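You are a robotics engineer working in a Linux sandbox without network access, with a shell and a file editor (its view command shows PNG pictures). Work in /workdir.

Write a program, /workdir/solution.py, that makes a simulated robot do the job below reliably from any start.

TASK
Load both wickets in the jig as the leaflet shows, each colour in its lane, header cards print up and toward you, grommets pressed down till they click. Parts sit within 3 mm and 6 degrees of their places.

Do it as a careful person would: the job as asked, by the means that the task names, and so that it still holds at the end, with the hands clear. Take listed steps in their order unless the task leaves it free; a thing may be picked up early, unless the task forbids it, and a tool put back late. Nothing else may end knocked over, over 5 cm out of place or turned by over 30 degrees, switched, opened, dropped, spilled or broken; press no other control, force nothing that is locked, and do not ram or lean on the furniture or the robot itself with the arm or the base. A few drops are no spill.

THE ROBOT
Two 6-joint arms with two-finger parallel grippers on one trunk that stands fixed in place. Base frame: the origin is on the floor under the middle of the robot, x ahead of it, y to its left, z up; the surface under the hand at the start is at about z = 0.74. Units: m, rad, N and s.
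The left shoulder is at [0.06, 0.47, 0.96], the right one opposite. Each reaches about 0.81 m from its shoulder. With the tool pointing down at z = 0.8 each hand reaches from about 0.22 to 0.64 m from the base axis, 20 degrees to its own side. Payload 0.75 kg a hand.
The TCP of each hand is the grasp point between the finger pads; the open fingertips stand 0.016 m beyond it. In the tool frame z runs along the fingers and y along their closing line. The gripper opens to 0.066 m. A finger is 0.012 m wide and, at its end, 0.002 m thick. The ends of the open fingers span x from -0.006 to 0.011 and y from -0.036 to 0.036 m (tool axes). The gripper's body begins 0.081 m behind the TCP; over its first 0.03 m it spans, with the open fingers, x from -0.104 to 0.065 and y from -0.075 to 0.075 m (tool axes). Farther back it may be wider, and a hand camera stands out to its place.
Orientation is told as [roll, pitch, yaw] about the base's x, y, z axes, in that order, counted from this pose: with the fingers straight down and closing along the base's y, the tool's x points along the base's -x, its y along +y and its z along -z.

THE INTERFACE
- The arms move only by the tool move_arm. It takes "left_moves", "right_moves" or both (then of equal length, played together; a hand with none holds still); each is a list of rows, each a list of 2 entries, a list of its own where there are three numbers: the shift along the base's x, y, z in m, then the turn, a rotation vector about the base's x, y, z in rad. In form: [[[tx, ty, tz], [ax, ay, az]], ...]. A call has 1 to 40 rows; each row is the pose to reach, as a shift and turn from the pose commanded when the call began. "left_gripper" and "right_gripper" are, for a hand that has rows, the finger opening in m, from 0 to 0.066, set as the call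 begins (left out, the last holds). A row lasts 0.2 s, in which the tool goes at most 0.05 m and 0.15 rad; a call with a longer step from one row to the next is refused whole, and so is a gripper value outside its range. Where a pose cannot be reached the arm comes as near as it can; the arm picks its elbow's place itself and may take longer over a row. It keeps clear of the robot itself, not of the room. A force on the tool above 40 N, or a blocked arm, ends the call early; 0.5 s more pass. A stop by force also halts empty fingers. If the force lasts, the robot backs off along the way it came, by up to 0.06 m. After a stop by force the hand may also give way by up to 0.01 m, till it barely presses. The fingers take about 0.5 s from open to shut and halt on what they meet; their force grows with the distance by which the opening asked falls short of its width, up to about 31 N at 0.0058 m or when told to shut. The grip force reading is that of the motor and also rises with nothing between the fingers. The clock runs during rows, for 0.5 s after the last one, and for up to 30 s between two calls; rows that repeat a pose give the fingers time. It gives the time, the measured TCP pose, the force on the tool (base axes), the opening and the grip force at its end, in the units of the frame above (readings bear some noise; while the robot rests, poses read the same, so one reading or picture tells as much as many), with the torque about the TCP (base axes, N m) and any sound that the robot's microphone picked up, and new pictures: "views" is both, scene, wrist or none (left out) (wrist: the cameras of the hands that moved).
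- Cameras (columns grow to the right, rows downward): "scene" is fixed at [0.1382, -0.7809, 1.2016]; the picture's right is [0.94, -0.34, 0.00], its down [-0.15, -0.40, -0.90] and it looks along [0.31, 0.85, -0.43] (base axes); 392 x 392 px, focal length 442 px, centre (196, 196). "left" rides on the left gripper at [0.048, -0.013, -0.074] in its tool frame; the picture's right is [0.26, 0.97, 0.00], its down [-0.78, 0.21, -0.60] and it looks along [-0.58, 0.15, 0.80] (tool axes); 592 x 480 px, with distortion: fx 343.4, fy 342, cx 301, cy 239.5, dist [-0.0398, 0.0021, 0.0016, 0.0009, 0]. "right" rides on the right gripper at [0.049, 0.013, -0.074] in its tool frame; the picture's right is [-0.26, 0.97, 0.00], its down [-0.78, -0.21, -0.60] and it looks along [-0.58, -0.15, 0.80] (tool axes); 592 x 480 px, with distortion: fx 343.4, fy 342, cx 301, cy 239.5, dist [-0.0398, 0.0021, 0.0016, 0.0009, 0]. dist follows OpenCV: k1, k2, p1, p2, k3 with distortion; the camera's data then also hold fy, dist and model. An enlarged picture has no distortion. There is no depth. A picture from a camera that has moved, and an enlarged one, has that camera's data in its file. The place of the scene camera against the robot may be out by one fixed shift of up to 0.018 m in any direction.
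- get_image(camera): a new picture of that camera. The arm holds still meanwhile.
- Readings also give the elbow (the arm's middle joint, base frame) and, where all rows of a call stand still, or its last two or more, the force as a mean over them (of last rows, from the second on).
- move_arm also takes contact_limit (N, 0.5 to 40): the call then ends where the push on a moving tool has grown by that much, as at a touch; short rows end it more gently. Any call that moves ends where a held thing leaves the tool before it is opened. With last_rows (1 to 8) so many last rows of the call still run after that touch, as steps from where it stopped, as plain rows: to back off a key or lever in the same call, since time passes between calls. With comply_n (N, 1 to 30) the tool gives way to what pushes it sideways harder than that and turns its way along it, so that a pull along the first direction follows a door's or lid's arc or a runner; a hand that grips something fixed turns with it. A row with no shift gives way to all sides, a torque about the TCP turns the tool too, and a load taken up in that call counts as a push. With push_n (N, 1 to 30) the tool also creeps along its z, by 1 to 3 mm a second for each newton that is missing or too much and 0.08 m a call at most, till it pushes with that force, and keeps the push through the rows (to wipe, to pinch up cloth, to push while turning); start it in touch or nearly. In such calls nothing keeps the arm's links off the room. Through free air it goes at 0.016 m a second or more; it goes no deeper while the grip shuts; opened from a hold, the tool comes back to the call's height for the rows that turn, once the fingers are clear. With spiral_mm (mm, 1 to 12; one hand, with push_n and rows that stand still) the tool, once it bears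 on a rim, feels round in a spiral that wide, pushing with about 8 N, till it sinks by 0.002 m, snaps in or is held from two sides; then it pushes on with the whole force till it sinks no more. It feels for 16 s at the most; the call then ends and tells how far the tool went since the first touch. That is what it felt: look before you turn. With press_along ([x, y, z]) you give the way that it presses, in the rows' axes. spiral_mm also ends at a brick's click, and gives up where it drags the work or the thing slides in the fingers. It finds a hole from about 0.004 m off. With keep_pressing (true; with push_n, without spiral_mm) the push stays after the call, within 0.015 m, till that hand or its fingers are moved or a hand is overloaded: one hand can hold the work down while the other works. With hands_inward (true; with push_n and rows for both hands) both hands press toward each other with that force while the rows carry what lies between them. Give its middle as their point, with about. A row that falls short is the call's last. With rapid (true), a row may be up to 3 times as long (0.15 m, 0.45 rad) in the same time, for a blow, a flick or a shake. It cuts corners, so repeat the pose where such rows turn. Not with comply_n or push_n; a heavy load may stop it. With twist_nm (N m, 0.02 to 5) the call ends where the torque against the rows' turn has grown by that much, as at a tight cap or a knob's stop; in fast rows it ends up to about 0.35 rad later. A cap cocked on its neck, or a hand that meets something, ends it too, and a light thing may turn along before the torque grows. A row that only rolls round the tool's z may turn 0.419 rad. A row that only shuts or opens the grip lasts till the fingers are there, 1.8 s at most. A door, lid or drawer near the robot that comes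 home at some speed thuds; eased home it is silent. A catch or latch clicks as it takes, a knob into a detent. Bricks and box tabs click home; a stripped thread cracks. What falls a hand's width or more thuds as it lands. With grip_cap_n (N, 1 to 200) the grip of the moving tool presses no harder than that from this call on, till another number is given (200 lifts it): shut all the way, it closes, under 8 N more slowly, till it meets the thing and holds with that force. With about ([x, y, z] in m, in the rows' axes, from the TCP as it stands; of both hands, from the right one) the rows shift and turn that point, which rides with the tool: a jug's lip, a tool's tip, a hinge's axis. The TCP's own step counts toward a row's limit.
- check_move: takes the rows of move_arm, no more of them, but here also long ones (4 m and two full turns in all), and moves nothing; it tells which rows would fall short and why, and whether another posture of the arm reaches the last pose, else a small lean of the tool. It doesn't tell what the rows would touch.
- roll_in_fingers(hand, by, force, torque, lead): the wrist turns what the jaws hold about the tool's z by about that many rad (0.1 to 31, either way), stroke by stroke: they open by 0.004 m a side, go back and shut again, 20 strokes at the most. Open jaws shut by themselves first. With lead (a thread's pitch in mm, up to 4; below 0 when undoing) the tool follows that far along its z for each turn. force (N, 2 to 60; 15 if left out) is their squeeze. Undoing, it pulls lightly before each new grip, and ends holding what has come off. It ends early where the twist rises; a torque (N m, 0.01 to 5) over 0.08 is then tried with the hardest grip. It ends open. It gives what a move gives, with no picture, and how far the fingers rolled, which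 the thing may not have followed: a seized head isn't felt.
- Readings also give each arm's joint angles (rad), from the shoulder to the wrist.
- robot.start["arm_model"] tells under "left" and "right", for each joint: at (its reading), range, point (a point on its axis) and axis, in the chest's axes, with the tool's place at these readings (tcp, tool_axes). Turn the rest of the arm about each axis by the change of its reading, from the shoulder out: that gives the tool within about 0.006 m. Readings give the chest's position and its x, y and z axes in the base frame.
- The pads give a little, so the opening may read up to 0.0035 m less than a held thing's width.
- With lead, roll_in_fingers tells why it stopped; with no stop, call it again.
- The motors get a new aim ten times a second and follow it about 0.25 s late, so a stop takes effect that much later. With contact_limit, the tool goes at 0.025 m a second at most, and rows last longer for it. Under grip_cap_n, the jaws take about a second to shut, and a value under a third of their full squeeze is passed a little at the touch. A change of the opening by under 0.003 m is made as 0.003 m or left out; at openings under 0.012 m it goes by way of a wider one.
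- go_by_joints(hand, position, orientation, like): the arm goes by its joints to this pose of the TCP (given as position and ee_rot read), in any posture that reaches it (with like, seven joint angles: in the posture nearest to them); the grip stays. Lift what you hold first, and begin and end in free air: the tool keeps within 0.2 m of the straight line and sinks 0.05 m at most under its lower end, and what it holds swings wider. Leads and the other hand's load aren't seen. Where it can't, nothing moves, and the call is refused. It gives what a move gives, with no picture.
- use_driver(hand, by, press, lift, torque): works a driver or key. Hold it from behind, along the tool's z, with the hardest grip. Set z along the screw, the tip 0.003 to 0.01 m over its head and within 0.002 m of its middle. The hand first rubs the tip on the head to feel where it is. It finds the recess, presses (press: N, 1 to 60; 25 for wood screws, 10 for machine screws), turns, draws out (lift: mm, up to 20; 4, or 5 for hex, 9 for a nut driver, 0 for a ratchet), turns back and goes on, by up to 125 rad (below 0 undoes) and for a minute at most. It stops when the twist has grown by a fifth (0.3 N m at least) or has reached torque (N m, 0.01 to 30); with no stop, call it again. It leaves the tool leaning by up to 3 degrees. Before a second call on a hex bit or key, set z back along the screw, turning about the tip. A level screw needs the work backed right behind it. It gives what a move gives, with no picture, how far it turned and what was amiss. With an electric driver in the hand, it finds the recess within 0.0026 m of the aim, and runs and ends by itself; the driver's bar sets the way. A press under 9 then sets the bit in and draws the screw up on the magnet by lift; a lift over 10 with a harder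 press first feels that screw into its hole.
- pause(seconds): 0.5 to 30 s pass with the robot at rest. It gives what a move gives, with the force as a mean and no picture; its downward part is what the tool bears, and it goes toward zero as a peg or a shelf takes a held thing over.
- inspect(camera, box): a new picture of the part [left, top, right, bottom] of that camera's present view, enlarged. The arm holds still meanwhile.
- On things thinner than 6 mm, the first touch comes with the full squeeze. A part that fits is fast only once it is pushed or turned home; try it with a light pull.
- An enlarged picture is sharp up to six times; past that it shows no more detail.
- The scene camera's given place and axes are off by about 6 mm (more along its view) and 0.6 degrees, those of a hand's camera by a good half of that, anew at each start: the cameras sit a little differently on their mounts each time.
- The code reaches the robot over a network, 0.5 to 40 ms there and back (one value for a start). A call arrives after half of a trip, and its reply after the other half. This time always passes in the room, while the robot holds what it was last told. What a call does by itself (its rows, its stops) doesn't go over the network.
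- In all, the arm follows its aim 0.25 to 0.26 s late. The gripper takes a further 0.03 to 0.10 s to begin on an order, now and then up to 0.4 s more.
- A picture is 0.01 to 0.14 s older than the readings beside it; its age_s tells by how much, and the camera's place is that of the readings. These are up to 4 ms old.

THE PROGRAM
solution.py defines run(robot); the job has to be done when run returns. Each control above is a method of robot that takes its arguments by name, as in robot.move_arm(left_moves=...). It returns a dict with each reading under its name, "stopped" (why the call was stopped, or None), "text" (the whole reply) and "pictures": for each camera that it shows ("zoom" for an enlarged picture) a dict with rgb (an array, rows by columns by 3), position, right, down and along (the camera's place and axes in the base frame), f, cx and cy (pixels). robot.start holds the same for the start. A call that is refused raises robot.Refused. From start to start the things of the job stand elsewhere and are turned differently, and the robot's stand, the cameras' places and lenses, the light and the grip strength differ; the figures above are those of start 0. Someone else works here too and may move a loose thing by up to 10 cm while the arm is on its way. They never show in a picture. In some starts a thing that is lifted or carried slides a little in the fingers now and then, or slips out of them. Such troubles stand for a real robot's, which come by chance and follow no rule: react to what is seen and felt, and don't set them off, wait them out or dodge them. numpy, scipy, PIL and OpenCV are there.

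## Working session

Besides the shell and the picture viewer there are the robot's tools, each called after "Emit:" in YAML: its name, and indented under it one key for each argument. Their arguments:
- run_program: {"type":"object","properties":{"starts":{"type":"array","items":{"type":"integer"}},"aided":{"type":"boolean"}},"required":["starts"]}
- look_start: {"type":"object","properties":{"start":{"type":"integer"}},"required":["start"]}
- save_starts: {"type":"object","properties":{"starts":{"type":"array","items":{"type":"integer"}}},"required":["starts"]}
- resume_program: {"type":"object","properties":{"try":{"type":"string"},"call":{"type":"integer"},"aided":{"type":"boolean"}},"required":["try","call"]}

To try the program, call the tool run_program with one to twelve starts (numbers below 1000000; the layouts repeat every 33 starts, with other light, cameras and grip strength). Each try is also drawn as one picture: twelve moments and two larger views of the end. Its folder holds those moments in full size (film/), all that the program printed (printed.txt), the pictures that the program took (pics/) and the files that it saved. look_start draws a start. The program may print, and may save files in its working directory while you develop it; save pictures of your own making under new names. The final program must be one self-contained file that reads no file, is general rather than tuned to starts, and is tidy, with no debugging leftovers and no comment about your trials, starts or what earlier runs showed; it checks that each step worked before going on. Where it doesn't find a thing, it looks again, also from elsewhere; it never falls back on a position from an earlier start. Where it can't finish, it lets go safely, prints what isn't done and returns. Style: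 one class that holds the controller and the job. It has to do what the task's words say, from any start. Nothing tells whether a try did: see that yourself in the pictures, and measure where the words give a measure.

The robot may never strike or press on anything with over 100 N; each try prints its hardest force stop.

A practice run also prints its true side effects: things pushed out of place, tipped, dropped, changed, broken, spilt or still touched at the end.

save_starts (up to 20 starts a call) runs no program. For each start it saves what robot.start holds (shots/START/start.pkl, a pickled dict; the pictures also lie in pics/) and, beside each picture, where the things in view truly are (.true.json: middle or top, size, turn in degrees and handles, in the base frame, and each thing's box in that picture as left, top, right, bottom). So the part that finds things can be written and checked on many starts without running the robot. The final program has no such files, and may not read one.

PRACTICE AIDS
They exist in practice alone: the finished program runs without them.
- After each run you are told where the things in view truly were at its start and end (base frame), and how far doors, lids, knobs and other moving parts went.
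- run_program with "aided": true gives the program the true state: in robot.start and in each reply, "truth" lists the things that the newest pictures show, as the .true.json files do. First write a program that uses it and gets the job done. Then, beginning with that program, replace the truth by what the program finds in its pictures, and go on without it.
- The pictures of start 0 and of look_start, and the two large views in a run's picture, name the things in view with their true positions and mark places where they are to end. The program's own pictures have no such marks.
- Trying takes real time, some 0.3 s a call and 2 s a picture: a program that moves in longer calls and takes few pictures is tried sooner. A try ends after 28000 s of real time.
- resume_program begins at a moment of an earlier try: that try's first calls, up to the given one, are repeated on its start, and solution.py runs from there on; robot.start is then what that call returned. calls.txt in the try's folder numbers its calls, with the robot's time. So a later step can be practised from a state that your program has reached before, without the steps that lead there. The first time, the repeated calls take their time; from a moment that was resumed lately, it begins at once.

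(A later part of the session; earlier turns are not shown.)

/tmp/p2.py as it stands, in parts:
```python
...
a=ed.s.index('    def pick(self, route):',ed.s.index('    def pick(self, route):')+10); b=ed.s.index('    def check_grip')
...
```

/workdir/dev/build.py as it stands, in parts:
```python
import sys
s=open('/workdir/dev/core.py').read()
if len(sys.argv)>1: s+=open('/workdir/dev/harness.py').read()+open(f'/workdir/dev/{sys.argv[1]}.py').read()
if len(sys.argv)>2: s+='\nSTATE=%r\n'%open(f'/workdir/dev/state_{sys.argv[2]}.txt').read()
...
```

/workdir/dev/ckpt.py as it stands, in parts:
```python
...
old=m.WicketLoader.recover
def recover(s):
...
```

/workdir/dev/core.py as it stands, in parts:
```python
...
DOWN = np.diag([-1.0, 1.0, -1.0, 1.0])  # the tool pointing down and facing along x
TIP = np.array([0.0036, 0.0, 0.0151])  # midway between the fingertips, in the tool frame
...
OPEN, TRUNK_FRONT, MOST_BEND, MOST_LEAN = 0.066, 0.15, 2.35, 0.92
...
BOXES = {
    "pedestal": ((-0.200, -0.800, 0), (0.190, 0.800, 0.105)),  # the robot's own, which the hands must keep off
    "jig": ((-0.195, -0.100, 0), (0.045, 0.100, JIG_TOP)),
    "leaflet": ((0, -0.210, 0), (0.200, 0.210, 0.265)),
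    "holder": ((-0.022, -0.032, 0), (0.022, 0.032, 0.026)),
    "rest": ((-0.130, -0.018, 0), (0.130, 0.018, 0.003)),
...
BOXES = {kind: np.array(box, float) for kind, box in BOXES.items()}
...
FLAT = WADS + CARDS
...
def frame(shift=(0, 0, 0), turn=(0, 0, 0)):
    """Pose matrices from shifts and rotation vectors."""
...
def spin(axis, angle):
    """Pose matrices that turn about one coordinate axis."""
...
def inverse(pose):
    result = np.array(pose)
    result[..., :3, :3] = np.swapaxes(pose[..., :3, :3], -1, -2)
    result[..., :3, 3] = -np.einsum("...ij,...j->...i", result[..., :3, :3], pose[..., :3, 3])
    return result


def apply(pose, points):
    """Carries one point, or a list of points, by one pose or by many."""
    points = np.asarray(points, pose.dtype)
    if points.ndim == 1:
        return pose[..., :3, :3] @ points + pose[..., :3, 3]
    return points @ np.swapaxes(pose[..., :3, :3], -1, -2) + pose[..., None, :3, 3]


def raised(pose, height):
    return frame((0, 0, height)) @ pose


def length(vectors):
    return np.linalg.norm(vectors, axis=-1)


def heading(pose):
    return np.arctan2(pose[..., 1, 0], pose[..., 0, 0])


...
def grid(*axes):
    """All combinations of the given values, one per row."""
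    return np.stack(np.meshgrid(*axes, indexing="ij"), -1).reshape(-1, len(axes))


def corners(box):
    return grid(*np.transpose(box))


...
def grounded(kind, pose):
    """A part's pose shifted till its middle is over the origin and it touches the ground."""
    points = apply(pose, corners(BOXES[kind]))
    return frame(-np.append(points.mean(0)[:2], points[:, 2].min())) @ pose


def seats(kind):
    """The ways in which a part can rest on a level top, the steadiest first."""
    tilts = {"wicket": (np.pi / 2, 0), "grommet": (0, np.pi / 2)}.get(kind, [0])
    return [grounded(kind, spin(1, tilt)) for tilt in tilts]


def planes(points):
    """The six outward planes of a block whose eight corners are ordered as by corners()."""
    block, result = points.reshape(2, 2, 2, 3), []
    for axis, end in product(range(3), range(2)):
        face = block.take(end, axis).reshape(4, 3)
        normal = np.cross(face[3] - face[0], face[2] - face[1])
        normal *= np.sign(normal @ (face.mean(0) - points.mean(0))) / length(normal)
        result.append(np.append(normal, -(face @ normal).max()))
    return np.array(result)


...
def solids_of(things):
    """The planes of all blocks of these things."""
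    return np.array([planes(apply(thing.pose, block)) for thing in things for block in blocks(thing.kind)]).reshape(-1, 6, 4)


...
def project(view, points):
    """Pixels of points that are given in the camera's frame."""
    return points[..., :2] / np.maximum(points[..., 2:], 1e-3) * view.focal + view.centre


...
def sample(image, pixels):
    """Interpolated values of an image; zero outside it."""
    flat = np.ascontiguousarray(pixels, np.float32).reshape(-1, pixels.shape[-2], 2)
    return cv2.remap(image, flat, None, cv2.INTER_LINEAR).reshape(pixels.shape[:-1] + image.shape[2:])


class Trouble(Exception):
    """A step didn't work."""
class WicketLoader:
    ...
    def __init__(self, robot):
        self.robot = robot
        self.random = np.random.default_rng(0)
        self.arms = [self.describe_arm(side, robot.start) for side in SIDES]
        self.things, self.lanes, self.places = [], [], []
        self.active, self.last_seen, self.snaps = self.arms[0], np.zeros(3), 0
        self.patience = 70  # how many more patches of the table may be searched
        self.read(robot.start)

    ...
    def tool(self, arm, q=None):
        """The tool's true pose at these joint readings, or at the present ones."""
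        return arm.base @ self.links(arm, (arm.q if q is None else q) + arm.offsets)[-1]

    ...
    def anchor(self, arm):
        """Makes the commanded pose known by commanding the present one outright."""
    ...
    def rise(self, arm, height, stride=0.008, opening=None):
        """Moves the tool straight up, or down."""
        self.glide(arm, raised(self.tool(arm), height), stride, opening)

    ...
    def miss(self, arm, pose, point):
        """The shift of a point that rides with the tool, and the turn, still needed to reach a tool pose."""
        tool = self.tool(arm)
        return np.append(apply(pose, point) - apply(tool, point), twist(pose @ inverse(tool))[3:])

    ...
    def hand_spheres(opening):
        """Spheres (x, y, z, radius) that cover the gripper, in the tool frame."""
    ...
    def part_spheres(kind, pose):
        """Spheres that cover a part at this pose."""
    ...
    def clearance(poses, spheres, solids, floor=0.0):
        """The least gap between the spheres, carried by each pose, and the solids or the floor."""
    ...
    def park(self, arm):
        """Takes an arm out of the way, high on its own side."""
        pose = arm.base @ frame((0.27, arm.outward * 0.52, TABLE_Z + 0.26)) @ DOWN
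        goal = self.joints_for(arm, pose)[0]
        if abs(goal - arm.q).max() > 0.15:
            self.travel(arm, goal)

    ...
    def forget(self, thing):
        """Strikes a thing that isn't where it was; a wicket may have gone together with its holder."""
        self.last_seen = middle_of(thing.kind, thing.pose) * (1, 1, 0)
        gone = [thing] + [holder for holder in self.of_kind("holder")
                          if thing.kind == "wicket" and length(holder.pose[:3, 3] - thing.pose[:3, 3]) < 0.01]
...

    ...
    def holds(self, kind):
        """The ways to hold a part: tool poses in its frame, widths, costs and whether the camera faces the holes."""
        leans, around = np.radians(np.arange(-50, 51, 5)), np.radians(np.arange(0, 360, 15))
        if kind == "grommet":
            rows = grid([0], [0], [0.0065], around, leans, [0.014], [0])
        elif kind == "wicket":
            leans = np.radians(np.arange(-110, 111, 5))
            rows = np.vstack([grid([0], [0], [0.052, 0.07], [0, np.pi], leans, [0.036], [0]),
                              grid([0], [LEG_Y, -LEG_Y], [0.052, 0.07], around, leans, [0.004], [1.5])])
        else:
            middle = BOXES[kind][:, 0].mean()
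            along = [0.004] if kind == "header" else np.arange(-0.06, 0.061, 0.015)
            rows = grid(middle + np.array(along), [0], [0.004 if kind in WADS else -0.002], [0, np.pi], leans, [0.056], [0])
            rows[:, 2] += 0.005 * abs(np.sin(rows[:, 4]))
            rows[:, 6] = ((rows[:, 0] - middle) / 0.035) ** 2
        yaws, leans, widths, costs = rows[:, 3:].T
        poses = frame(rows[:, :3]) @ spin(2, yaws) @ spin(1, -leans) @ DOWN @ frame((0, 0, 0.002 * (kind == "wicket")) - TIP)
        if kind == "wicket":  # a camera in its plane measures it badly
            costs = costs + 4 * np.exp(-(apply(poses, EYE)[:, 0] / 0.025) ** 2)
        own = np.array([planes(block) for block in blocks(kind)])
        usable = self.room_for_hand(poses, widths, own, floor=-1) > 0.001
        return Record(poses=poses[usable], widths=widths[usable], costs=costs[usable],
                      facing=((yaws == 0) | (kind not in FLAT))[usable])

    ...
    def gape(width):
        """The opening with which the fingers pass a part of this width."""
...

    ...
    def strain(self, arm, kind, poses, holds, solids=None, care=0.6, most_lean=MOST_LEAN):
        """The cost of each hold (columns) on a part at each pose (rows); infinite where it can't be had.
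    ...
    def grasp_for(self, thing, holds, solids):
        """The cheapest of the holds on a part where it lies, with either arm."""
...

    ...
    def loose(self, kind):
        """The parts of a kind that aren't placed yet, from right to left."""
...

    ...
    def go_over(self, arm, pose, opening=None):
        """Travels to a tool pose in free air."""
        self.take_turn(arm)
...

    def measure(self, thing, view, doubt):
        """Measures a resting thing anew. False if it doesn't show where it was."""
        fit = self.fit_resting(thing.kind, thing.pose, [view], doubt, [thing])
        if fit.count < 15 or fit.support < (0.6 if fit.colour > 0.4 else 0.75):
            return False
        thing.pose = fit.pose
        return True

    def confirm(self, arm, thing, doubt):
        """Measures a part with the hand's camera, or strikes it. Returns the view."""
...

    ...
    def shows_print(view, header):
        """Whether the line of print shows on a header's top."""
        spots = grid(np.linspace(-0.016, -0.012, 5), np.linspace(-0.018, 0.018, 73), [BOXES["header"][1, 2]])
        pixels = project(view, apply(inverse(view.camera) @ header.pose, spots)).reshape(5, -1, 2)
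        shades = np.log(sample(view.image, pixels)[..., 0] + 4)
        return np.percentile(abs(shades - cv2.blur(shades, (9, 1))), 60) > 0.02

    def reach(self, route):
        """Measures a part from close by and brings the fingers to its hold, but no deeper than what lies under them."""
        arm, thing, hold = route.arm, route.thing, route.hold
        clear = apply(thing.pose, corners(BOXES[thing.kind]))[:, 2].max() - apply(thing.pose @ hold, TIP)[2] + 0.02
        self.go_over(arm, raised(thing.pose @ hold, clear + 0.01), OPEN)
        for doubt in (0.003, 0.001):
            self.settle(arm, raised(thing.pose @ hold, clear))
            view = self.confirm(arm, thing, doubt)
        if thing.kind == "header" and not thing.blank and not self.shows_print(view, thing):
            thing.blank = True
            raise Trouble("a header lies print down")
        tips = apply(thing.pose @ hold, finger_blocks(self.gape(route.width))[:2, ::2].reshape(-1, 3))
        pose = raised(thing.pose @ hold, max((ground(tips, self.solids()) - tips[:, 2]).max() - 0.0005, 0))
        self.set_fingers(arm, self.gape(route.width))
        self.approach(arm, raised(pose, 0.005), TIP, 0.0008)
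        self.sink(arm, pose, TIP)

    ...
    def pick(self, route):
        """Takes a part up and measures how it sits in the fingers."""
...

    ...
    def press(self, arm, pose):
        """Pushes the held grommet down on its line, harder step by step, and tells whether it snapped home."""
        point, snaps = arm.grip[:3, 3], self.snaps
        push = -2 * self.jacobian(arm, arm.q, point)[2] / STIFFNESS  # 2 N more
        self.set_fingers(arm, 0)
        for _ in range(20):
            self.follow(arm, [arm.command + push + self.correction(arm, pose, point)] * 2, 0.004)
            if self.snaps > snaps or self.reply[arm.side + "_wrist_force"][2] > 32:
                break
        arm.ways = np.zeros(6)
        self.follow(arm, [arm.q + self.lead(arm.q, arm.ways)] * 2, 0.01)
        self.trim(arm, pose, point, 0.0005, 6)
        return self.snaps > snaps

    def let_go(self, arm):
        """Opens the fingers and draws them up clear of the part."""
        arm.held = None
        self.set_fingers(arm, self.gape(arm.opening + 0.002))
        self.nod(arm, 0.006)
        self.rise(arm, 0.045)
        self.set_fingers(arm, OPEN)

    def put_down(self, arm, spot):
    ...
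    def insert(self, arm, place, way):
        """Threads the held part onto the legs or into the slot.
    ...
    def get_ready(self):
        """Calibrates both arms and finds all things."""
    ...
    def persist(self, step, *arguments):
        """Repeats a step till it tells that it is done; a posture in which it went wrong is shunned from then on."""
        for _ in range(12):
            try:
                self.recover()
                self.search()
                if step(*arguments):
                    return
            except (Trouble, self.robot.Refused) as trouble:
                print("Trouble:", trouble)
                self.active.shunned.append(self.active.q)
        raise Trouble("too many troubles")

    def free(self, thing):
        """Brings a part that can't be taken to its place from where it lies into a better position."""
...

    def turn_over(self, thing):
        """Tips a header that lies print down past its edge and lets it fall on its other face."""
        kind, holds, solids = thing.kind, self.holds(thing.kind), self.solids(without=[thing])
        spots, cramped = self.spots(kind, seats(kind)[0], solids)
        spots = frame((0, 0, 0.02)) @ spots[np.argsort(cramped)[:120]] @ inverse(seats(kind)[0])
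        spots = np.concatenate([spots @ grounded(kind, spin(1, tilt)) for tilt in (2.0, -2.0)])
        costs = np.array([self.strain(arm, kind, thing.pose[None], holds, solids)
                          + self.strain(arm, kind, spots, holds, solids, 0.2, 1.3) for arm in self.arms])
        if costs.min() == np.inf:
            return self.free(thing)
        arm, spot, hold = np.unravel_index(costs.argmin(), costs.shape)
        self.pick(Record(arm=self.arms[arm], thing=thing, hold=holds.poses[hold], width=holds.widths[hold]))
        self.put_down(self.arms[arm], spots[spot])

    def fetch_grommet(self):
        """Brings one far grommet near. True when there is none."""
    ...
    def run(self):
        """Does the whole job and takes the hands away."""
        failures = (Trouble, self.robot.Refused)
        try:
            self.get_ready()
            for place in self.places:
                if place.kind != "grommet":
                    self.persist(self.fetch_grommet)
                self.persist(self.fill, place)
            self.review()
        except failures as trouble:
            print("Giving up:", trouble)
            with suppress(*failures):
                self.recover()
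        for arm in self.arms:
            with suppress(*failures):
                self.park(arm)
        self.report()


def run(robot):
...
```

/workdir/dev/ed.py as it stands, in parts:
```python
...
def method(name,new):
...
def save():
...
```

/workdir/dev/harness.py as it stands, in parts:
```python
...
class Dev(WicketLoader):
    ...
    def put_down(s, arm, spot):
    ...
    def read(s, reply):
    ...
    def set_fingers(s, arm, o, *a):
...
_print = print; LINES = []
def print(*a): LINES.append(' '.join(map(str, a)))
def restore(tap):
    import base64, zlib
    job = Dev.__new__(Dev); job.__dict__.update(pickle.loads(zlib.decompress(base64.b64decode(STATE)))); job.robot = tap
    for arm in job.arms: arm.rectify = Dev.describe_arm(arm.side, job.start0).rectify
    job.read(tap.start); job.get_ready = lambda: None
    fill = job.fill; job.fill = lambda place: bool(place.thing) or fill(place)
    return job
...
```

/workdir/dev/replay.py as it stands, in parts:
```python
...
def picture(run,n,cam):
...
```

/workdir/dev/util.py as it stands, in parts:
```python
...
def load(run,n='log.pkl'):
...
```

```bash
cd /workdir && python - <<'E'
import sys
sys.path.insert(0,'/workdir/dev'); from ed import *
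rep('''        """Whether the line of print shows on a header's top."""
        spots = grid(np.linspace(-0.016, -0.012, 5), np.linspace(-0.018, 0.018, 73), [BOXES["header"][1, 2]])
        pixels = project(view, apply(inverse(view.camera) @ header.pose, spots)).reshape(5, -1, 2)
        shades = np.log(sample(view.image, pixels)[..., 0] + 4)
        return np.percentile(abs(shades - cv2.blur(shades, (9, 1))), 60) > 0.02
''','''        """Whether a header's top is more mottled along its line of print than along its bare end."""
        def mottle(x):
            spots = grid(x + np.linspace(-0.002, 0.002, 5), np.linspace(-0.018, 0.018, 73), [BOXES["header"][1, 2]])
            pixels = project(view, apply(inverse(view.camera) @ header.pose, spots)).reshape(5, -1, 2)
            shades = np.log(sample(view.image, pixels)[..., 0] + 4)
            return np.percentile(abs(shades - cv2.blur(shades, (9, 1))), 60)

        return mottle(-0.014) > min(2.2 * mottle(0.009), 0.03)
''')
# hover opening
rep('''    def measure(self, thing, view, doubt):
''','''    def widest(self, pose, least):
        """The full opening, which hides the least from the camera, if there is room for it at a tool pose."""
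        return OPEN if self.clearance(pose[None], self.hand_spheres(OPEN), self.solids())[0] > 0.006 else least

    def measure(self, thing, view, doubt):
''')
rep('''        self.go_over(arm, raised(thing.pose @ hold, clear + 0.01), OPEN)
''','''        opening = self.widest(raised(thing.pose @ hold, clear), self.gape(route.width))
        self.go_over(arm, raised(thing.pose @ hold, clear + 0.01), opening)
''')
rep('''        self.rise(arm, 0.045)
        self.set_fingers(arm, OPEN)
''','''        self.rise(arm, 0.045)
        self.set_fingers(arm, self.widest(self.tool(arm), min(arm.opening, OPEN)))
''')
# header holds across its length
rep('''            rows[:, 2] += 0.005 * abs(np.sin(rows[:, 4]))
            rows[:, 6] = ((rows[:, 0] - middle) / 0.035) ** 2
''','''            rows[:, 6] = ((rows[:, 0] - middle) / 0.035) ** 2
            if kind == "header":
                rows = np.vstack([rows, grid([middle], [0], [-0.002], [np.pi / 2, -np.pi / 2], leans, [0.042], [2])])
            rows[:, 2] += 0.005 * abs(np.sin(rows[:, 4]))
''')
rep('''def planes(points):
''','''def levelled(kind, pose):
    """A flat part's pose once its high side has come down."""
    points = apply(pose, corners(BOXES[kind]))
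    return frame(np.append(points.mean(0)[:2], points[:, 2].min()), (0, 0, heading(pose))) @ seats(kind)[0]


def planes(points):
''')
method('shove','''    def way_out(self, thing, fixed):
        """The level shift, clear of the fixed solids, after which a part is best taken; else the one most into the open."""
        kind, holds = thing.kind, self.holds(thing.kind)
        pose = levelled(kind, thing.pose) if kind in FLAT else thing.pose
        shifts = grid(np.linspace(-0.04, 0.04, 9), np.linspace(-0.04, 0.04, 9), [0])
        spheres = self.part_spheres(kind, pose)
        gaps, all_gaps = (np.array([self.clearance(frame(share * shifts + (0, 0, 0.001)), spheres, solids, floor=-1)
                                    for share in (0, 0.2, 0.5, 0.8, 1.1)]) for solids in (fixed, self.solids(without=[thing])))
        costs = [holds.costs + self.strain(arm, kind, frame(0.7 * shifts) @ pose, holds, fixed) for arm in self.arms]
        costs = np.min(costs, (0, 2)) + 10 * length(shifts) + 2 * (all_gaps.min(0) < gaps.min(0) - 0.001)
        costs = np.minimum(costs, 50 - 3 * np.minimum(gaps[-1], 0.03) - length(shifts) - self.random.random(len(shifts)) / 50)
        return shifts[np.argmin(np.where(gaps.min(0) >= np.minimum(gaps[0], 0.0005), costs, np.inf))]

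    def shove(self, thing):
        """Drags a part that the fingers can't get round into the open, with their shut tips pressed on its top.

        Loose grommets may be swept along; they are looked for anew.
        """
        kind, light = thing.kind, [other for other in self.loose("grommet") if other is not thing]
        shift = self.way_out(thing, self.solids(without=[thing, *light]))
        yaws, leans = grid(np.radians(np.arange(0, 360, 15)), np.radians(np.arange(-40, 41, 10))).T
        top = frame(apply(thing.pose, BOXES[kind].mean(0) * (1, 1, 2)))
        tools = top @ spin(2, yaws) @ spin(1, -leans) @ DOWN @ frame(-TIP)
        pushes = Record(poses=inverse(thing.pose) @ tools, widths=np.zeros(len(tools)), costs=0)
        route = self.grasp_for(thing, pushes, self.solids(without=[thing]))
        if route.cost == np.inf:
            self.forget(thing)
            raise Trouble(f"the {kind} can't be reached")
        arm = route.arm
        self.reach(route)
        start = self.tool(arm)
        for _ in range(4):
            way = self.miss(arm, frame(shift) @ start, TIP)[:3] * (1, 1, 0) @ arm.base[:3, :3]
            if length(way) > 0.005:
                rows = [[(share * way).tolist(), [0, 0, 0]] for share in np.clip(np.linspace(-0.3, 1, 20), 0, 1)]
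                self.read(self.robot.move_arm(**{arm.side + "_moves": rows}, push_n=4))
        self.anchor(arm)
        thing.pose = frame(self.miss(arm, start, TIP)[:3] * (-1, -1, 0)) @ thing.pose
        self.let_go(arm)
        for grommet in light:
            if self.clearance(grommet.pose[None], self.part_spheres("grommet", np.eye(4)), solids_of([thing]), floor=-1) < 0:
                self.forget(grommet)
        self.confirm(arm, thing, 0.01)
''')
method('turn_over','''    def turn_over(self, thing):
        """Tips a header that lies print down past its edge and lets it fall on its other face."""
        kind, holds, solids = thing.kind, self.holds(thing.kind), self.solids(without=[thing])
        spots, cramped = self.spots(kind, seats(kind)[0], solids)
        spots = spots[np.argsort(cramped)[:400]] @ inverse(seats(kind)[0])
        spots = np.concatenate([raised(spots, height) @ grounded(kind, spin(1, tilt))
                                for height, tilt in product((0.015, 0.04), (1.9, -1.9))])
        picks = [self.strain(arm, kind, thing.pose[None], holds, solids)[0] for arm in self.arms]
        costs = np.array([pick + self.strain(arm, kind, spots, holds, solids, 0.2, 1.3) for arm, pick in zip(self.arms, picks)])
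        if costs.min() == np.inf:
            return self.free(thing)
        arm, spot, hold = np.unravel_index(np.argmin(costs + 40 * spots[:, 2, 3:]), costs.shape)
        self.pick(Record(arm=self.arms[arm], thing=thing, hold=holds.poses[hold], width=holds.widths[hold]))
        self.put_down(self.arms[arm], spots[spot])
''')
rep('''        for _ in range(12):
            try:
                self.recover()''','''        for _ in range(20):
            try:
                self.recover()''')
rep("            except (Trouble, self.robot.Refused) as trouble:\n                print(\"Trouble:\"","            except self.failures as trouble:\n                print(\"Trouble:\"")
rep('''        failures = (Trouble, self.robot.Refused)
        try:
            self.get_ready()''','''        try:
            self.get_ready()''')
rep('''        except failures as trouble:
            print("Giving up:", trouble)
            with suppress(*failures):''','''        except self.failures as trouble:
            print("Giving up:", trouble)
            with suppress(*self.failures):''')
rep('''            with suppress(*failures):
                self.park(arm)''','''            with suppress(*self.failures):
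                self.park(arm)''')
rep('''        self.random = np.random.default_rng(0)
''','''        self.failures = (Trouble, robot.Refused, ValueError, IndexError, cv2.error)  # the last ones: a failed fit or plan
        self.random = np.random.default_rng(0)
''')
save()
h=open('dev/harness.py').read()
h=h.replace("def print(*a): LINES.append(' '.join(map(str, a)))","def print(*a):\n    LINES.append(' '.join(map(str, a)))\n    if len(a) == 2 and isinstance(a[1], Exception) and not isinstance(a[1], Trouble): LINES.append(traceback.format_exc())")
open('dev/harness.py','w').write(h)
E
cat dev/ckpt.py | head -40; cat dev/build.py
```

```text
1753 lines
import sys,io,contextlib,base64,zlib,copy; sys.path.insert(0,'/workdir/dev')
from replay import *
run,call=sys.argv[1],int(sys.argv[2]); m=module(src=rundir(run)+'/solution.py')
old=m.WicketLoader.recover
def recover(s):
    if s.n()>=call:
        d={k:v for k,v in s.__dict__.items() if k not in ('robot','fits','reply','get_ready','fetch_grommet','fill')}
        if 'start0' not in d:
            st=s.robot.start; d['start0']=dict(st,pictures={k:dict(p,rgb=np.zeros(p['rgb'].shape,'u1')) for k,p in st['pictures'].items()})
        for a in s.arms: a.rectify=None; a.sightings=[]
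        for l in s.lanes: l.views=[]
        open(f'/workdir/dev/state_{run}_{s.n()}.txt','w').write(base64.b64encode(zlib.compress(pickle.dumps(d))).decode())
        sys.stderr.write(f'checkpoint {run}_{s.n()}\n'); raise End
    old(s)
m.WicketLoader.recover=recover
with contextlib.redirect_stdout(io.StringIO()):
    try: m.run(Fake(run))
    except End as e: sys.stderr.write(str(e))
import sys
s=open('/workdir/dev/core.py').read()
if len(sys.argv)>1: s+=open('/workdir/dev/harness.py').read()+open(f'/workdir/dev/{sys.argv[1]}.py').read()
if len(sys.argv)>2: s+='\nSTATE=%r\n'%open(f'/workdir/dev/state_{sys.argv[2]}.txt').read()
compile(s,'solution.py','exec'); open('/workdir/solution.py','w').write(s); print('built',len(s.splitlines()),'lines')
```

```bash
cd /workdir && cat > dev/build.py <<'E'
import sys
s=open('/workdir/dev/core.py').read()
if len(sys.argv)>1: s+=open('/workdir/dev/harness.py').read()+open(f'/workdir/dev/{sys.argv[1]}.py').read()
if len(sys.argv)>2: s+='\nSTATE=%r\n'%[open(f'/workdir/dev/state_{a}.txt').read() for a in sys.argv[2:]]
compile(s,'solution.py','exec'); open('/workdir/solution.py','w').write(s); print('built',len(s.splitlines()),'lines')
E
python - <<'E'
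h=open('/workdir/dev/harness.py').read()
h=h.replace("job = Dev.__new__(Dev); job.__dict__.update(pickle.loads(zlib.decompress(base64.b64decode(STATE)))); job.robot = tap",
"""states = [pickle.loads(zlib.decompress(base64.b64decode(x))) for x in STATE]
    state = min(states, key=lambda d: sum(length(a.q - np.array(tap.start[a.side + '_joint angles'])[a.joints] * a.signs) for a in d['arms']))
    job = Dev.__new__(Dev); job.__dict__.update(state); job.robot = tap; job.failures = (Trouble, tap.Refused, ValueError, IndexError, cv2.error); job.drops = {}; job.flipped = 1""")
open('/workdir/dev/harness.py','w').write(h)
E
cat > dev/e9.py <<'E'
VERBOSE = ()
class Enough(BaseException): pass
def experiment(job):
    job.verbose = False; old = job.recover; job.patience = 25; first = sum(bool(p.thing) for p in job.places)
    def recover():
        if sum('SHOVE' in x or x.startswith('Trouble') for x in LINES) > 9 or sum(bool(p.thing) for p in job.places) > first: raise Enough
        old()
    job.recover = recover
    with suppress(Enough): job.run()
    job.robot.get_image(camera='scene')
E
(python dev/ckpt.py 036_start32 264 & python dev/ckpt.py 036_start25 553 & python dev/ckpt.py 034_start2 683 & python dev/ckpt.py 036_start23 70 & wait) 2>&1 | tail; ls dev/state_03[46]*
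```

```text
dev/state_034_start2_686.txt
dev/state_036_start23_74.txt
dev/state_036_start25_554.txt
dev/state_036_start32_265.txt
```

```bash
cd /workdir && python dev/build.py e9 034_start2_686 036_start23_74 036_start25_554 036_start32_265
```

```text
built 1911 lines
```

Emit:
resume_program:
  try: "036_start32"
  call: 265
  aided: true

```text
start 32: the program crashed; ended at 413 s after 0 calls; force stops 0; side effects: none; picture: runs/037_start32/film.png
truly, at the start (base frame, m): wire wicket middle [0.583, 0.371, 0.786], turned -75.0 degrees; backing card middle [0.407, 0.521, 0.756], turned -95.0 degrees; blue bag wad middle [0.286, 0.254, 0.747], turned -4.0 degrees; blue bag wad middle [0.405, 0.405, 0.747], turned -87.0 degrees; wire wicket middle [0.583, -0.062, 0.786], turned -91.0 degrees; backing card middle [0.383, -0.194, 0.756], turned -90.0 degrees; pink bag wad middle [0.377, -0.307, 0.747], turned -115.0 degrees; pink bag wad middle [0.406, -0.095, 0.747], turned -76.0 degrees; header card middle [0.535, -0.195, 0.756], turned -90.0 degrees; rubber grommet middle [0.481, 0.323, 0.746], turned 155.0 degrees; rubber grommet middle [0.617, 0.3, 0.746], turned 103.0 degrees; rubber grommet middle [0.499, -0.307, 0.746], turned -170.0 degrees; rubber grommet middle [0.61, 0.09, 0.746], turned 48.0 degrees; wire holder middle [0.583, 0.371, 0.753], turned -75.0 degrees; card rest middle [0.454, 0.517, 0.747], turned -95.0 degrees; card rest middle [0.43, -0.194, 0.747], turned -90.0 degrees
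truly, at the end (base frame, m): wire wicket middle [0.53, 0.202, 0.786], turned -89.0 degrees; backing card middle [0.441, 0.28, 0.742], turned -91.0 degrees; blue bag wad middle [0.286, 0.254, 0.747], turned -4.0 degrees; blue bag wad middle [0.405, 0.405, 0.747], turned -87.0 degrees; backing card middle [0.383, -0.194, 0.756], turned -90.0 degrees; pink bag wad middle [0.377, -0.307, 0.747], turned -115.0 degrees; pink bag wad middle [0.406, -0.095, 0.747], turned -76.0 degrees; header card middle [0.535, -0.195, 0.756], turned -90.0 degrees; rubber grommet middle [0.481, 0.323, 0.746], turned 155.0 degrees; rubber grommet middle [0.617, 0.3, 0.746], turned 103.0 degrees; wire holder middle [0.58, 0.371, 0.753], turned -76.0 degrees; card rest middle [0.454, 0.517, 0.747], turned -95.0 degrees; leaflet middle [0.776, 0.126, 0.873], turned -84.0 degrees; wire holder middle [0.581, -0.065, 0.753], turned -91.0 degrees
Traceback (most recent call last):
  File "solution.py", line 1890, in run
    tap = Tap(robot); job = restore(tap) if 'STATE' in globals() else Dev(tap); t = time.time(); LINES.clear()
                            ~~~~~~~^^^^^
  File "solution.py", line 1882, in restore
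    states = [pickle.loads(zlib.decompress(base64.b64decode(x))) for x in STATE]
                           ~~~~~~~~~~~~~~~^^^^^^^^^^^^^^^^^^^^^
zlib.error: Error -5 while decompressing data: incomplete or truncated stream
```

Emit:
resume_program:
  try: "036_start25"
  call: 554
  aided: true

```text
start 25: the program crashed; ended at 871 s after 0 calls; force stops 0; side effects: none; picture: runs/038_start25/film.png
truly, at the start (base frame, m): backing card middle [0.37, 0.336, 0.756], turned -83.0 degrees; blue bag wad middle [0.305, 0.088, 0.747], turned -95.0 degrees; blue bag wad middle [0.381, 0.187, 0.747], turned -100.0 degrees; header card middle [0.521, 0.355, 0.756], turned -83.0 degrees; wire wicket middle [0.491, -0.282, 0.786], turned -59.0 degrees; backing card middle [0.298, -0.411, 0.756], turned -93.0 degrees; pink bag wad middle [0.334, -0.218, 0.747], turned -85.0 degrees; pink bag wad middle [0.45, -0.506, 0.747], turned 89.0 degrees; header card middle [0.45, -0.419, 0.756], turned -93.0 degrees; rubber grommet middle [0.498, 0.107, 0.746], turned -55.0 degrees; rubber grommet middle [0.549, -0.024, 0.746], turned 59.0 degrees; rubber grommet middle [0.521, -0.413, 0.746], turned -92.0 degrees; wire holder middle [0.528, 0.173, 0.753], turned -77.0 degrees; card rest middle [0.345, -0.413, 0.747], turned -93.0 degrees; leaflet middle [0.681, 0.003, 0.873], turned -92.0 degrees; wire holder middle [0.491, -0.282, 0.753], turned -59.0 degrees
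truly, at the end (base frame, m): backing card middle [0.402, 0.002, 0.768], turned -90.0 degrees; blue bag wad middle [0.401, 0.002, 0.791], turned -90.0 degrees; blue bag wad middle [0.402, 0.002, 0.777], turned -90.0 degrees; header card middle [0.488, 0.067, 0.757], turned -90.0 degrees; backing card middle [0.402, -0.102, 0.768], turned -90.0 degrees; pink bag wad middle [0.402, -0.103, 0.777], turned -90.0 degrees; pink bag wad middle [0.402, -0.102, 0.791], turned -90.0 degrees; header card middle [0.45, -0.419, 0.756], turned -93.0 degrees; rubber grommet middle [0.498, 0.107, 0.746], turned -55.0 degrees; rubber grommet middle [0.472, -0.204, 0.746], turned 28.0 degrees; rubber grommet middle [0.521, -0.413, 0.746], turned -92.0 degrees; wire holder middle [0.525, 0.174, 0.753], turned -77.0 degrees; leaflet middle [0.681, 0.003, 0.873], turned -92.0 degrees; card rest middle [0.345, -0.413, 0.747], turned -93.0 degrees; card rest middle [0.416, 0.342, 0.747], turned -83.0 degrees; wire holder middle [0.488, -0.284, 0.753], turned -59.0 degrees
Traceback (most recent call last):
  File "solution.py", line 1890, in run
    tap = Tap(robot); job = restore(tap) if 'STATE' in globals() else Dev(tap); t = time.time(); LINES.clear()
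                            ~~~~~~~^^^^^
  File "solution.py", line 1882, in restore
    states = [pickle.loads(zlib.decompress(base64.b64decode(x))) for x in STATE]
                           ~~~~~~~~~~~~~~~^^^^^^^^^^^^^^^^^^^^^
zlib.error: Error -5 while decompressing data: incomplete or truncated stream
```

Emit:
resume_program:
  try: "034_start2"
  call: 686
  aided: true

```text
start 2: the program crashed; ended at 1134 s after 0 calls; force stops 0; side effects: none; picture: runs/039_start2/film.png
truly, at the start (base frame, m): wire wicket middle [0.487, 0.237, 0.786], turned -90.0 degrees; backing card middle [0.342, 0.458, 0.756], turned -87.0 degrees; blue bag wad middle [0.585, 0.117, 0.747], turned 178.0 degrees; blue bag wad middle [0.282, 0.279, 0.747], turned -68.0 degrees; header card middle [0.494, 0.467, 0.756], turned -87.0 degrees; backing card middle [0.323, -0.245, 0.756], turned -81.0 degrees; pink bag wad middle [0.343, -0.061, 0.747], turned -81.0 degrees; pink bag wad middle [0.328, -0.15, 0.747], turned -91.0 degrees; header card middle [0.473, -0.221, 0.756], turned -81.0 degrees; rubber grommet middle [0.609, 0.344, 0.746], turned 58.0 degrees; rubber grommet middle [0.658, -0.13, 0.746], turned -102.0 degrees; rubber grommet middle [0.565, -0.159, 0.746], turned 129.0 degrees; card rest middle [0.37, -0.237, 0.747], turned -81.0 degrees; wire holder middle [0.487, 0.237, 0.753], turned -90.0 degrees; wire holder middle [0.493, -0.043, 0.753], turned -104.0 degrees; card rest middle [0.389, 0.461, 0.747], turned -87.0 degrees
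truly, at the end (base frame, m): blue bag wad middle [0.403, 0.153, 0.791], turned 90.0 degrees; header card middle [0.345, 0.315, 0.742], turned 158.0 degrees; pink bag wad middle [0.402, 0.048, 0.777], turned -90.0 degrees; pink bag wad middle [0.402, 0.047, 0.791], turned -90.0 degrees; header card middle [0.473, -0.221, 0.756], turned -81.0 degrees; card rest middle [0.389, 0.461, 0.747], turned -87.0 degrees; wire holder middle [0.484, 0.238, 0.753], turned -90.0 degrees; wire holder middle [0.49, -0.046, 0.753], turned -103.0 degrees; card rest middle [0.369, -0.237, 0.747], turned -81.0 degrees; leaflet middle [0.752, 0.153, 0.873], turned -88.0 degrees
Traceback (most recent call last):
  File "solution.py", line 1890, in run
    tap = Tap(robot); job = restore(tap) if 'STATE' in globals() else Dev(tap); t = time.time(); LINES.clear()
                            ~~~~~~~^^^^^
  File "solution.py", line 1882, in restore
    states = [pickle.loads(zlib.decompress(base64.b64decode(x))) for x in STATE]
                           ~~~~~~~~~~~~~~~^^^^^^^^^^^^^^^^^^^^^
zlib.error: Error -5 while decompressing data: incomplete or truncated stream
```

Emit:
resume_program:
  try: "036_start23"
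  call: 74
  aided: true

```text
start 23: the program crashed; ended at 157 s after 0 calls; force stops 0; side effects: none; picture: runs/040_start23/film.png
truly, at the start (base frame, m): wire wicket middle [0.523, 0.208, 0.786], turned -76.0 degrees; backing card middle [0.398, 0.395, 0.756], turned -90.0 degrees; blue bag wad middle [0.355, 0.192, 0.747], turned -99.0 degrees; blue bag wad middle [0.369, 0.309, 0.747], turned -88.0 degrees; header card middle [0.55, 0.395, 0.756], turned -90.0 degrees; wire wicket middle [0.562, -0.152, 0.786], turned -75.0 degrees; backing card middle [0.374, -0.294, 0.756], turned -86.0 degrees; pink bag wad middle [0.385, -0.086, 0.747], turned -93.0 degrees; pink bag wad middle [0.389, -0.195, 0.747], turned -77.0 degrees; header card middle [0.526, -0.283, 0.756], turned -86.0 degrees; rubber grommet middle [0.587, 0.311, 0.746], turned -2.0 degrees; rubber grommet middle [0.587, -0.086, 0.746], turned -97.0 degrees; rubber grommet middle [0.597, -0.226, 0.746], turned -4.0 degrees; wire holder middle [0.523, 0.208, 0.753], turned -76.0 degrees; card rest middle [0.421, -0.291, 0.747], turned -86.0 degrees; wire holder middle [0.562, -0.152, 0.753], turned -75.0 degrees
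truly, at the end (base frame, m): wire wicket middle [0.523, 0.208, 0.786], turned -76.0 degrees; backing card middle [0.398, 0.395, 0.756], turned -90.0 degrees; blue bag wad middle [0.355, 0.192, 0.747], turned -99.0 degrees; blue bag wad middle [0.369, 0.309, 0.747], turned -88.0 degrees; header card middle [0.55, 0.395, 0.756], turned -90.0 degrees; wire wicket middle [0.562, -0.152, 0.786], turned -75.0 degrees; backing card middle [0.374, -0.294, 0.756], turned -86.0 degrees; pink bag wad middle [0.385, -0.086, 0.747], turned -93.0 degrees; pink bag wad middle [0.389, -0.195, 0.747], turned -77.0 degrees; header card middle [0.526, -0.283, 0.756], turned -86.0 degrees; rubber grommet middle [0.587, 0.311, 0.746], turned -2.0 degrees; rubber grommet middle [0.587, -0.086, 0.746], turned -97.0 degrees; rubber grommet middle [0.597, -0.226, 0.746], turned -4.0 degrees; wire holder middle [0.562, -0.152, 0.753], turned -75.0 degrees; card rest middle [0.421, -0.291, 0.747], turned -86.0 degrees; leaflet middle [0.739, -0.037, 0.873], turned -96.0 degrees
Traceback (most recent call last):
  File "solution.py", line 1890, in run
    tap = Tap(robot); job = restore(tap) if 'STATE' in globals() else Dev(tap); t = time.time(); LINES.clear()
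                            ~~~~~~~^^^^^
  File "solution.py", line 1882, in restore
    states = [pickle.loads(zlib.decompress(base64.b64decode(x))) for x in STATE]
                           ~~~~~~~~~~~~~~~^^^^^^^^^^^^^^^^^^^^^
zlib.error: Error -5 while decompressing data: incomplete or truncated stream
```

```bash
cd /workdir && wc -c dev/state_03[46]* | head -5; sed -i "s/'fetch_grommet','fill')/'fetch_grommet','fill','recover','follow','extra','failures')/" dev/ckpt.py && (python dev/ckpt.py 036_start32 264 & python dev/ckpt.py 036_start25 553 & python dev/ckpt.py 034_start2 683 & python dev/ckpt.py 036_start23 70 & wait) 2>&1 | tail; wc -c dev/state_03[46]*; python dev/build.py e9 034_start2_686 036_start23_74 036_start25_554 036_start32_265
```

```text
0 dev/state_034_start2_686.txt
0 dev/state_036_start23_74.txt
0 dev/state_036_start25_554.txt
0 dev/state_036_start32_265.txt
0 total
checkpoint 036_start23_74
checkpoint 036_start32_265
checkpoint 036_start25_554
checkpoint 034_start2_686
14652 dev/state_034_start2_686.txt
13536 dev/state_036_start23_74.txt
14364 dev/state_036_start25_554.txt
14116 dev/state_036_start32_265.txt
56668 total
built 1911 lines
```

Emit:
resume_program:
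  try: "036_start32"
  call: 265
  aided: true

```text
start 32: the program ran to its end; ended at 577 s after 96 calls; force stops 0; side effects: none; picture: runs/041_start32/film.png
truly, at the start (base frame, m): wire wicket middle [0.583, 0.371, 0.786], turned -75.0 degrees; backing card middle [0.407, 0.521, 0.756], turned -95.0 degrees; blue bag wad middle [0.286, 0.254, 0.747], turned -4.0 degrees; blue bag wad middle [0.405, 0.405, 0.747], turned -87.0 degrees; wire wicket middle [0.583, -0.062, 0.786], turned -91.0 degrees; backing card middle [0.383, -0.194, 0.756], turned -90.0 degrees; pink bag wad middle [0.377, -0.307, 0.747], turned -115.0 degrees; pink bag wad middle [0.406, -0.095, 0.747], turned -76.0 degrees; header card middle [0.535, -0.195, 0.756], turned -90.0 degrees; rubber grommet middle [0.481, 0.323, 0.746], turned 155.0 degrees; rubber grommet middle [0.617, 0.3, 0.746], turned 103.0 degrees; rubber grommet middle [0.499, -0.307, 0.746], turned -170.0 degrees; rubber grommet middle [0.61, 0.09, 0.746], turned 48.0 degrees; wire holder middle [0.583, 0.371, 0.753], turned -75.0 degrees; card rest middle [0.454, 0.517, 0.747], turned -95.0 degrees; card rest middle [0.43, -0.194, 0.747], turned -90.0 degrees
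truly, at the end (base frame, m): wire wicket middle [0.53, 0.202, 0.786], turned -90.0 degrees; backing card middle [0.454, 0.201, 0.768], turned -90.0 degrees; blue bag wad middle [0.286, 0.254, 0.747], turned -4.0 degrees; blue bag wad middle [0.405, 0.405, 0.747], turned -87.0 degrees; header card middle [0.558, 0.507, 0.756], turned -95.0 degrees; wire wicket middle [0.53, 0.098, 0.786], turned -90.0 degrees; backing card middle [0.383, -0.194, 0.756], turned -90.0 degrees; pink bag wad middle [0.377, -0.307, 0.747], turned -115.0 degrees; pink bag wad middle [0.406, -0.095, 0.747], turned -76.0 degrees; header card middle [0.535, -0.195, 0.756], turned -90.0 degrees; rubber grommet middle [0.482, 0.342, 0.746], turned 143.0 degrees; wire holder middle [0.58, 0.371, 0.753], turned -76.0 degrees; wire holder middle [0.581, -0.065, 0.753], turned -91.0 degrees; card rest middle [0.454, 0.517, 0.747], turned -95.0 degrees; leaflet middle [0.776, 0.126, 0.873], turned -84.0 degrees; card rest middle [0.43, -0.194, 0.747], turned -90.0 degrees
real 99 s []
```

Emit:
resume_program:
  try: "036_start25"
  call: 554
  aided: true

```text
start 25: the program ran to its end; ended at 1032 s after 110 calls; force stops 0; side effects: none; picture: runs/042_start25/film.png
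truly, at the start (base frame, m): backing card middle [0.37, 0.336, 0.756], turned -83.0 degrees; blue bag wad middle [0.305, 0.088, 0.747], turned -95.0 degrees; blue bag wad middle [0.381, 0.187, 0.747], turned -100.0 degrees; header card middle [0.521, 0.355, 0.756], turned -83.0 degrees; wire wicket middle [0.491, -0.282, 0.786], turned -59.0 degrees; backing card middle [0.298, -0.411, 0.756], turned -93.0 degrees; pink bag wad middle [0.334, -0.218, 0.747], turned -85.0 degrees; pink bag wad middle [0.45, -0.506, 0.747], turned 89.0 degrees; header card middle [0.45, -0.419, 0.756], turned -93.0 degrees; rubber grommet middle [0.498, 0.107, 0.746], turned -55.0 degrees; rubber grommet middle [0.549, -0.024, 0.746], turned 59.0 degrees; rubber grommet middle [0.521, -0.413, 0.746], turned -92.0 degrees; wire holder middle [0.528, 0.173, 0.753], turned -77.0 degrees; card rest middle [0.345, -0.413, 0.747], turned -93.0 degrees; leaflet middle [0.681, 0.003, 0.873], turned -92.0 degrees; wire holder middle [0.491, -0.282, 0.753], turned -59.0 degrees
truly, at the end (base frame, m): wire wicket middle [0.48, 0.002, 0.786], turned -90.0 degrees; blue bag wad middle [0.402, 0.003, 0.791], turned -90.0 degrees; blue bag wad middle [0.402, 0.003, 0.777], turned -90.0 degrees; header card middle [0.475, 0.003, 0.8], turned -90.0 degrees; wire wicket middle [0.48, -0.102, 0.786], turned -90.0 degrees; backing card middle [0.402, -0.102, 0.768], turned -90.0 degrees; pink bag wad middle [0.402, -0.103, 0.777], turned -90.0 degrees; pink bag wad middle [0.402, -0.102, 0.791], turned -90.0 degrees; header card middle [0.45, -0.419, 0.756], turned -93.0 degrees; rubber grommet middle [0.498, 0.107, 0.746], turned -55.0 degrees; rubber grommet middle [0.521, -0.413, 0.746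], turned -92.0 degrees; rubber grommet middle [0.533, -0.193, 0.746], turned -111.0 degrees; wire holder middle [0.525, 0.174, 0.753], turned -77.0 degrees; leaflet middle [0.681, 0.003, 0.873], turned -92.0 degrees; card rest middle [0.345, -0.413, 0.747], turned -93.0 degrees; wire holder middle [0.488, -0.284, 0.753], turned -59.0 degrees
real 94 s []
```

Emit:
resume_program:
  try: "034_start2"
  call: 686
  aided: true

```text
start 2: the program ran to its end; ended at 1271 s after 86 calls; force stops 0; side effects: none; picture: runs/043_start2/film.png
truly, at the start (base frame, m): wire wicket middle [0.487, 0.237, 0.786], turned -90.0 degrees; backing card middle [0.342, 0.458, 0.756], turned -87.0 degrees; blue bag wad middle [0.585, 0.117, 0.747], turned 178.0 degrees; blue bag wad middle [0.282, 0.279, 0.747], turned -68.0 degrees; header card middle [0.494, 0.467, 0.756], turned -87.0 degrees; backing card middle [0.323, -0.245, 0.756], turned -81.0 degrees; pink bag wad middle [0.343, -0.061, 0.747], turned -81.0 degrees; pink bag wad middle [0.328, -0.15, 0.747], turned -91.0 degrees; header card middle [0.473, -0.221, 0.756], turned -81.0 degrees; rubber grommet middle [0.609, 0.344, 0.746], turned 58.0 degrees; rubber grommet middle [0.658, -0.13, 0.746], turned -102.0 degrees; rubber grommet middle [0.565, -0.159, 0.746], turned 129.0 degrees; card rest middle [0.37, -0.237, 0.747], turned -81.0 degrees; wire holder middle [0.487, 0.237, 0.753], turned -90.0 degrees; wire holder middle [0.493, -0.043, 0.753], turned -104.0 degrees; card rest middle [0.389, 0.461, 0.747], turned -87.0 degrees
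truly, at the end (base frame, m): wire wicket middle [0.48, 0.152, 0.786], turned -90.0 degrees; blue bag wad middle [0.402, 0.152, 0.791], turned 90.0 degrees; blue bag wad middle [0.402, 0.152, 0.777], turned -90.0 degrees; header card middle [0.474, 0.152, 0.8], turned -90.0 degrees; wire wicket middle [0.479, 0.048, 0.786], turned -90.0 degrees; backing card middle [0.402, 0.048, 0.768], turned -90.0 degrees; pink bag wad middle [0.402, 0.048, 0.777], turned -90.0 degrees; pink bag wad middle [0.402, 0.047, 0.791], turned -90.0 degrees; header card middle [0.473, -0.221, 0.756], turned -81.0 degrees; rubber grommet middle [0.609, 0.344, 0.746], turned 58.0 degrees; rubber grommet middle [0.464, 0.317, 0.746], turned -11.0 degrees; rubber grommet middle [0.658, -0.13, 0.746], turned -102.0 degrees; wire holder middle [0.484, 0.238, 0.753], turned -90.0 degrees; wire holder middle [0.49, -0.046, 0.753], turned -103.0 degrees; card rest middle [0.389, 0.461, 0.747], turned -87.0 degrees; leaflet middle [0.752, 0.153, 0.873], turned -88.0 degrees
real 74 s ["Trouble: the header isn't where it was"]
```

```bash
cd /workdir && for r in $(ls -d runs/04[1-3]_*); do echo == $r; cut -c1-130 $r/dev.txt | grep -v best_fit | head -40; done
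```

```text
== runs/041_start32
  [16] FOUND backing [-89. 129.   1.] y-0 t0 true[-0.  1.  1.] y-1 t0
[16] SHOVE
  [32] shove [-88.7 146.9   3.7] [4.6, -6.5, 6.4]
  [33] shove [-88.7 159.4   3.6] [4.2, -5.9, 6.9]
  [39] shoved (3.6 26.4 -1.0|-0.1 -0.1 -0.3)
  [51] FOUND grommet [-48. 191.   6.] y-92 t1 true[-1. -0.  0.] y233 t0
[51] PICK back l c2.6 y-0 l10 at(-77,0,-1)
  [78] thread x11 (-0.9 1.2 -6.8)
  [95] seated [ 0.9 -1.  -0.6] s0.76 true[0. 0. 1.] y0 t0 
== runs/042_start25
  [16] FOUND header [  9. 117.  17.] y0 t34 true[-1.  0.  0.] y0 t33
[16] PICK head l c7.7 y-90 l-15 at(-5,0,-1) VIA(-112,228,0,9)
  [21] PRINT 0.078 1.00
  [31] put_down (-111.7 227.8 0.0|0.0 0.0 9.1)
[43] PICK head l c2.5 y-0 l25 at(-1,0,0)
  [47] PRINT 0.097 1.00
  [93] thread x30 (-1.1 3.9 -10.3)
  [109] seated [-0.2  0.6 -0.4] s0.88 true[0. 0. 0.] y0 t0 
== runs/043_start2
[0] PICK AGAIN header
  [13] put_down (-102.1 196.8 40.9|-115.1 -53.9 -82.3)
Trouble: the header isn't where it was
  [38] FOUND header [-91. 210.   2.] y50 t0 true[-1. -1.  0.] y50 t0
[38] PICK head l c1.1 y-0 l15 at(-1,0,-1)
  [42] PRINT 0.157 1.00
  [73] thread x19 (-2.7 1.2 -10.4)
  [85] seated [-0.8  0.5 -0.3] s0.95 true[-0. -1.  0.] y0 t0 
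```

```bash
cd /workdir && python - <<'E'
import sys,pickle,numpy as np
sys.path.insert(0,'dev')
from replay import picture
from PIL import Image
ims=[]
for run in ('036_start28','036_start24'):
    L=pickle.load(open(f'runs/{run}/log.pkl','rb'))['log']
    shots=[(i,k) for i,l in enumerate(L) for k in l[2].get('pictures',{}) if k!='scene']
    ims.append(picture(run,*shots[-3]))
Image.fromarray(np.hstack(ims)).save('dev/t.png')
E
```

```text
(no output)
```

View /workdir/dev/t.png

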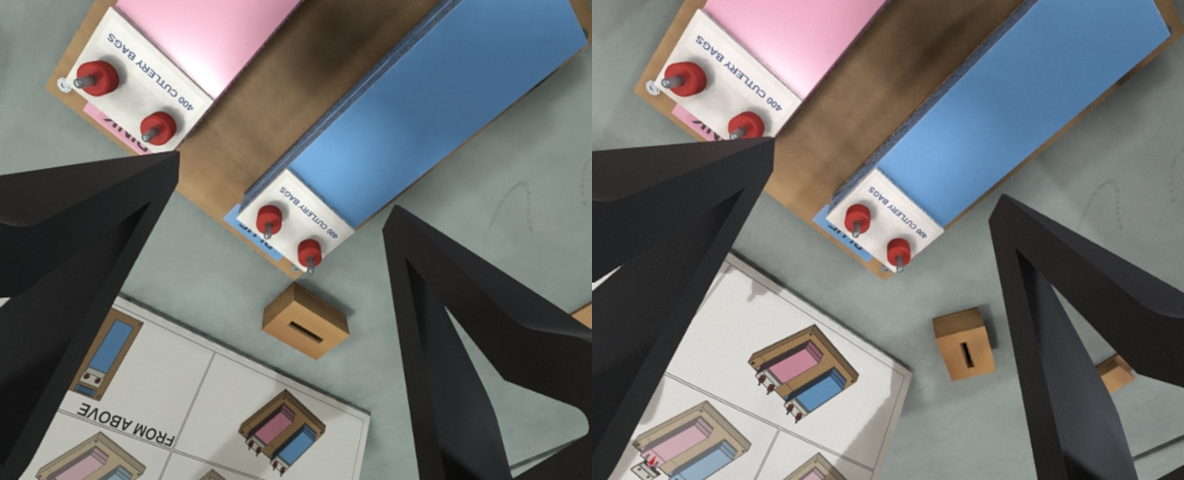

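```bash
cd /workdir && cat > dev/t20.py <<'E'
import sys,glob,pickle,numpy as np,cv2
sys.path.insert(0,'/workdir/dev'); import core as m
from PIL import Image
from replay import picture
def leaflet(run):
    P=pickle.load(open(f'/workdir/runs/{run}/log.pkl','rb')); L=P['log']
    pose=max([f for f in P['fits'] if f['kind']=='leaflet'],key=lambda f:f['support'])['pose']
    V={v[:2]:v for f in P['fits'] for v in f['views']}
    s,y=m.grid(np.linspace(.30,0,330),np.linspace(.215,-.215,472)).T
    pts=m.apply(pose,np.column_stack([s*np.cos(m.LEAFLET_SLOPE),y,s*np.sin(m.LEAFLET_SLOPE)])).reshape(330,472,3)
    best=np.zeros((330,472)); out=np.zeros((330,472,3))
    cand=[]
    for (n,side),(_,_,cam,focal,centre) in V.items():
        loc=m.apply(m.inverse(cam),pts[::10,::10].reshape(-1,3)); px=m.project(m.Record(focal=focal,centre=centre),loc)
        ok=(loc[:,2]>.05)&(px[:,0]>0)&(px[:,0]<592)&(px[:,1]>0)&(px[:,1]<480)
        cand.append((ok.mean(),n,side))
    for _,n,side in sorted(cand)[::-1][:14]:
        _,_,cam,focal,centre=V[n,side]; pic=L[n][2]['pictures'][side]; rgb=picture(run,n,side)
        lens=np.array([[pic['f'],0,centre[0]],[0,pic['fy'],centre[1]],[0,0,1]]); ideal=lens.copy(); ideal[1,1]=pic['f']
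        im=cv2.remap(rgb.astype('f4'),*cv2.initUndistortRectifyMap(lens,np.array(pic['dist'],float),None,ideal,rgb.shape[1::-1],cv2.CV_32FC1),cv2.INTER_CUBIC)
        loc=m.apply(m.inverse(cam),pts.reshape(-1,3)).reshape(330,472,3); t=m.sample(im,m.project(m.Record(focal=focal,centre=centre),loc))
        nrm=pose[:3,:3]@(-np.sin(m.LEAFLET_SLOPE),0,np.cos(m.LEAFLET_SLOPE)); d=cam[:3,3]-pts
        w=(cv2.erode(cv2.medianBlur(np.uint8(np.clip(t.mean(-1),0,255)),15),np.ones((9,9)))>75)*(d@nrm)/m.length(d)**3
        out[w>best]=t[w>best]; best=np.maximum(best,w)
    return out
ims=[leaflet(r) for r in sys.argv[1:]]
Image.fromarray(np.clip(np.vstack([np.hstack(ims[i:i+3]) for i in range(0,len(ims),3)]),0,255).astype('u1')).save('/workdir/dev/t.png')
E
python dev/t20.py 036_start24 036_start28 036_start21 036_start22 036_start23 036_start25 036_start26 036_start27 036_start29
```

```text
(no output)
```

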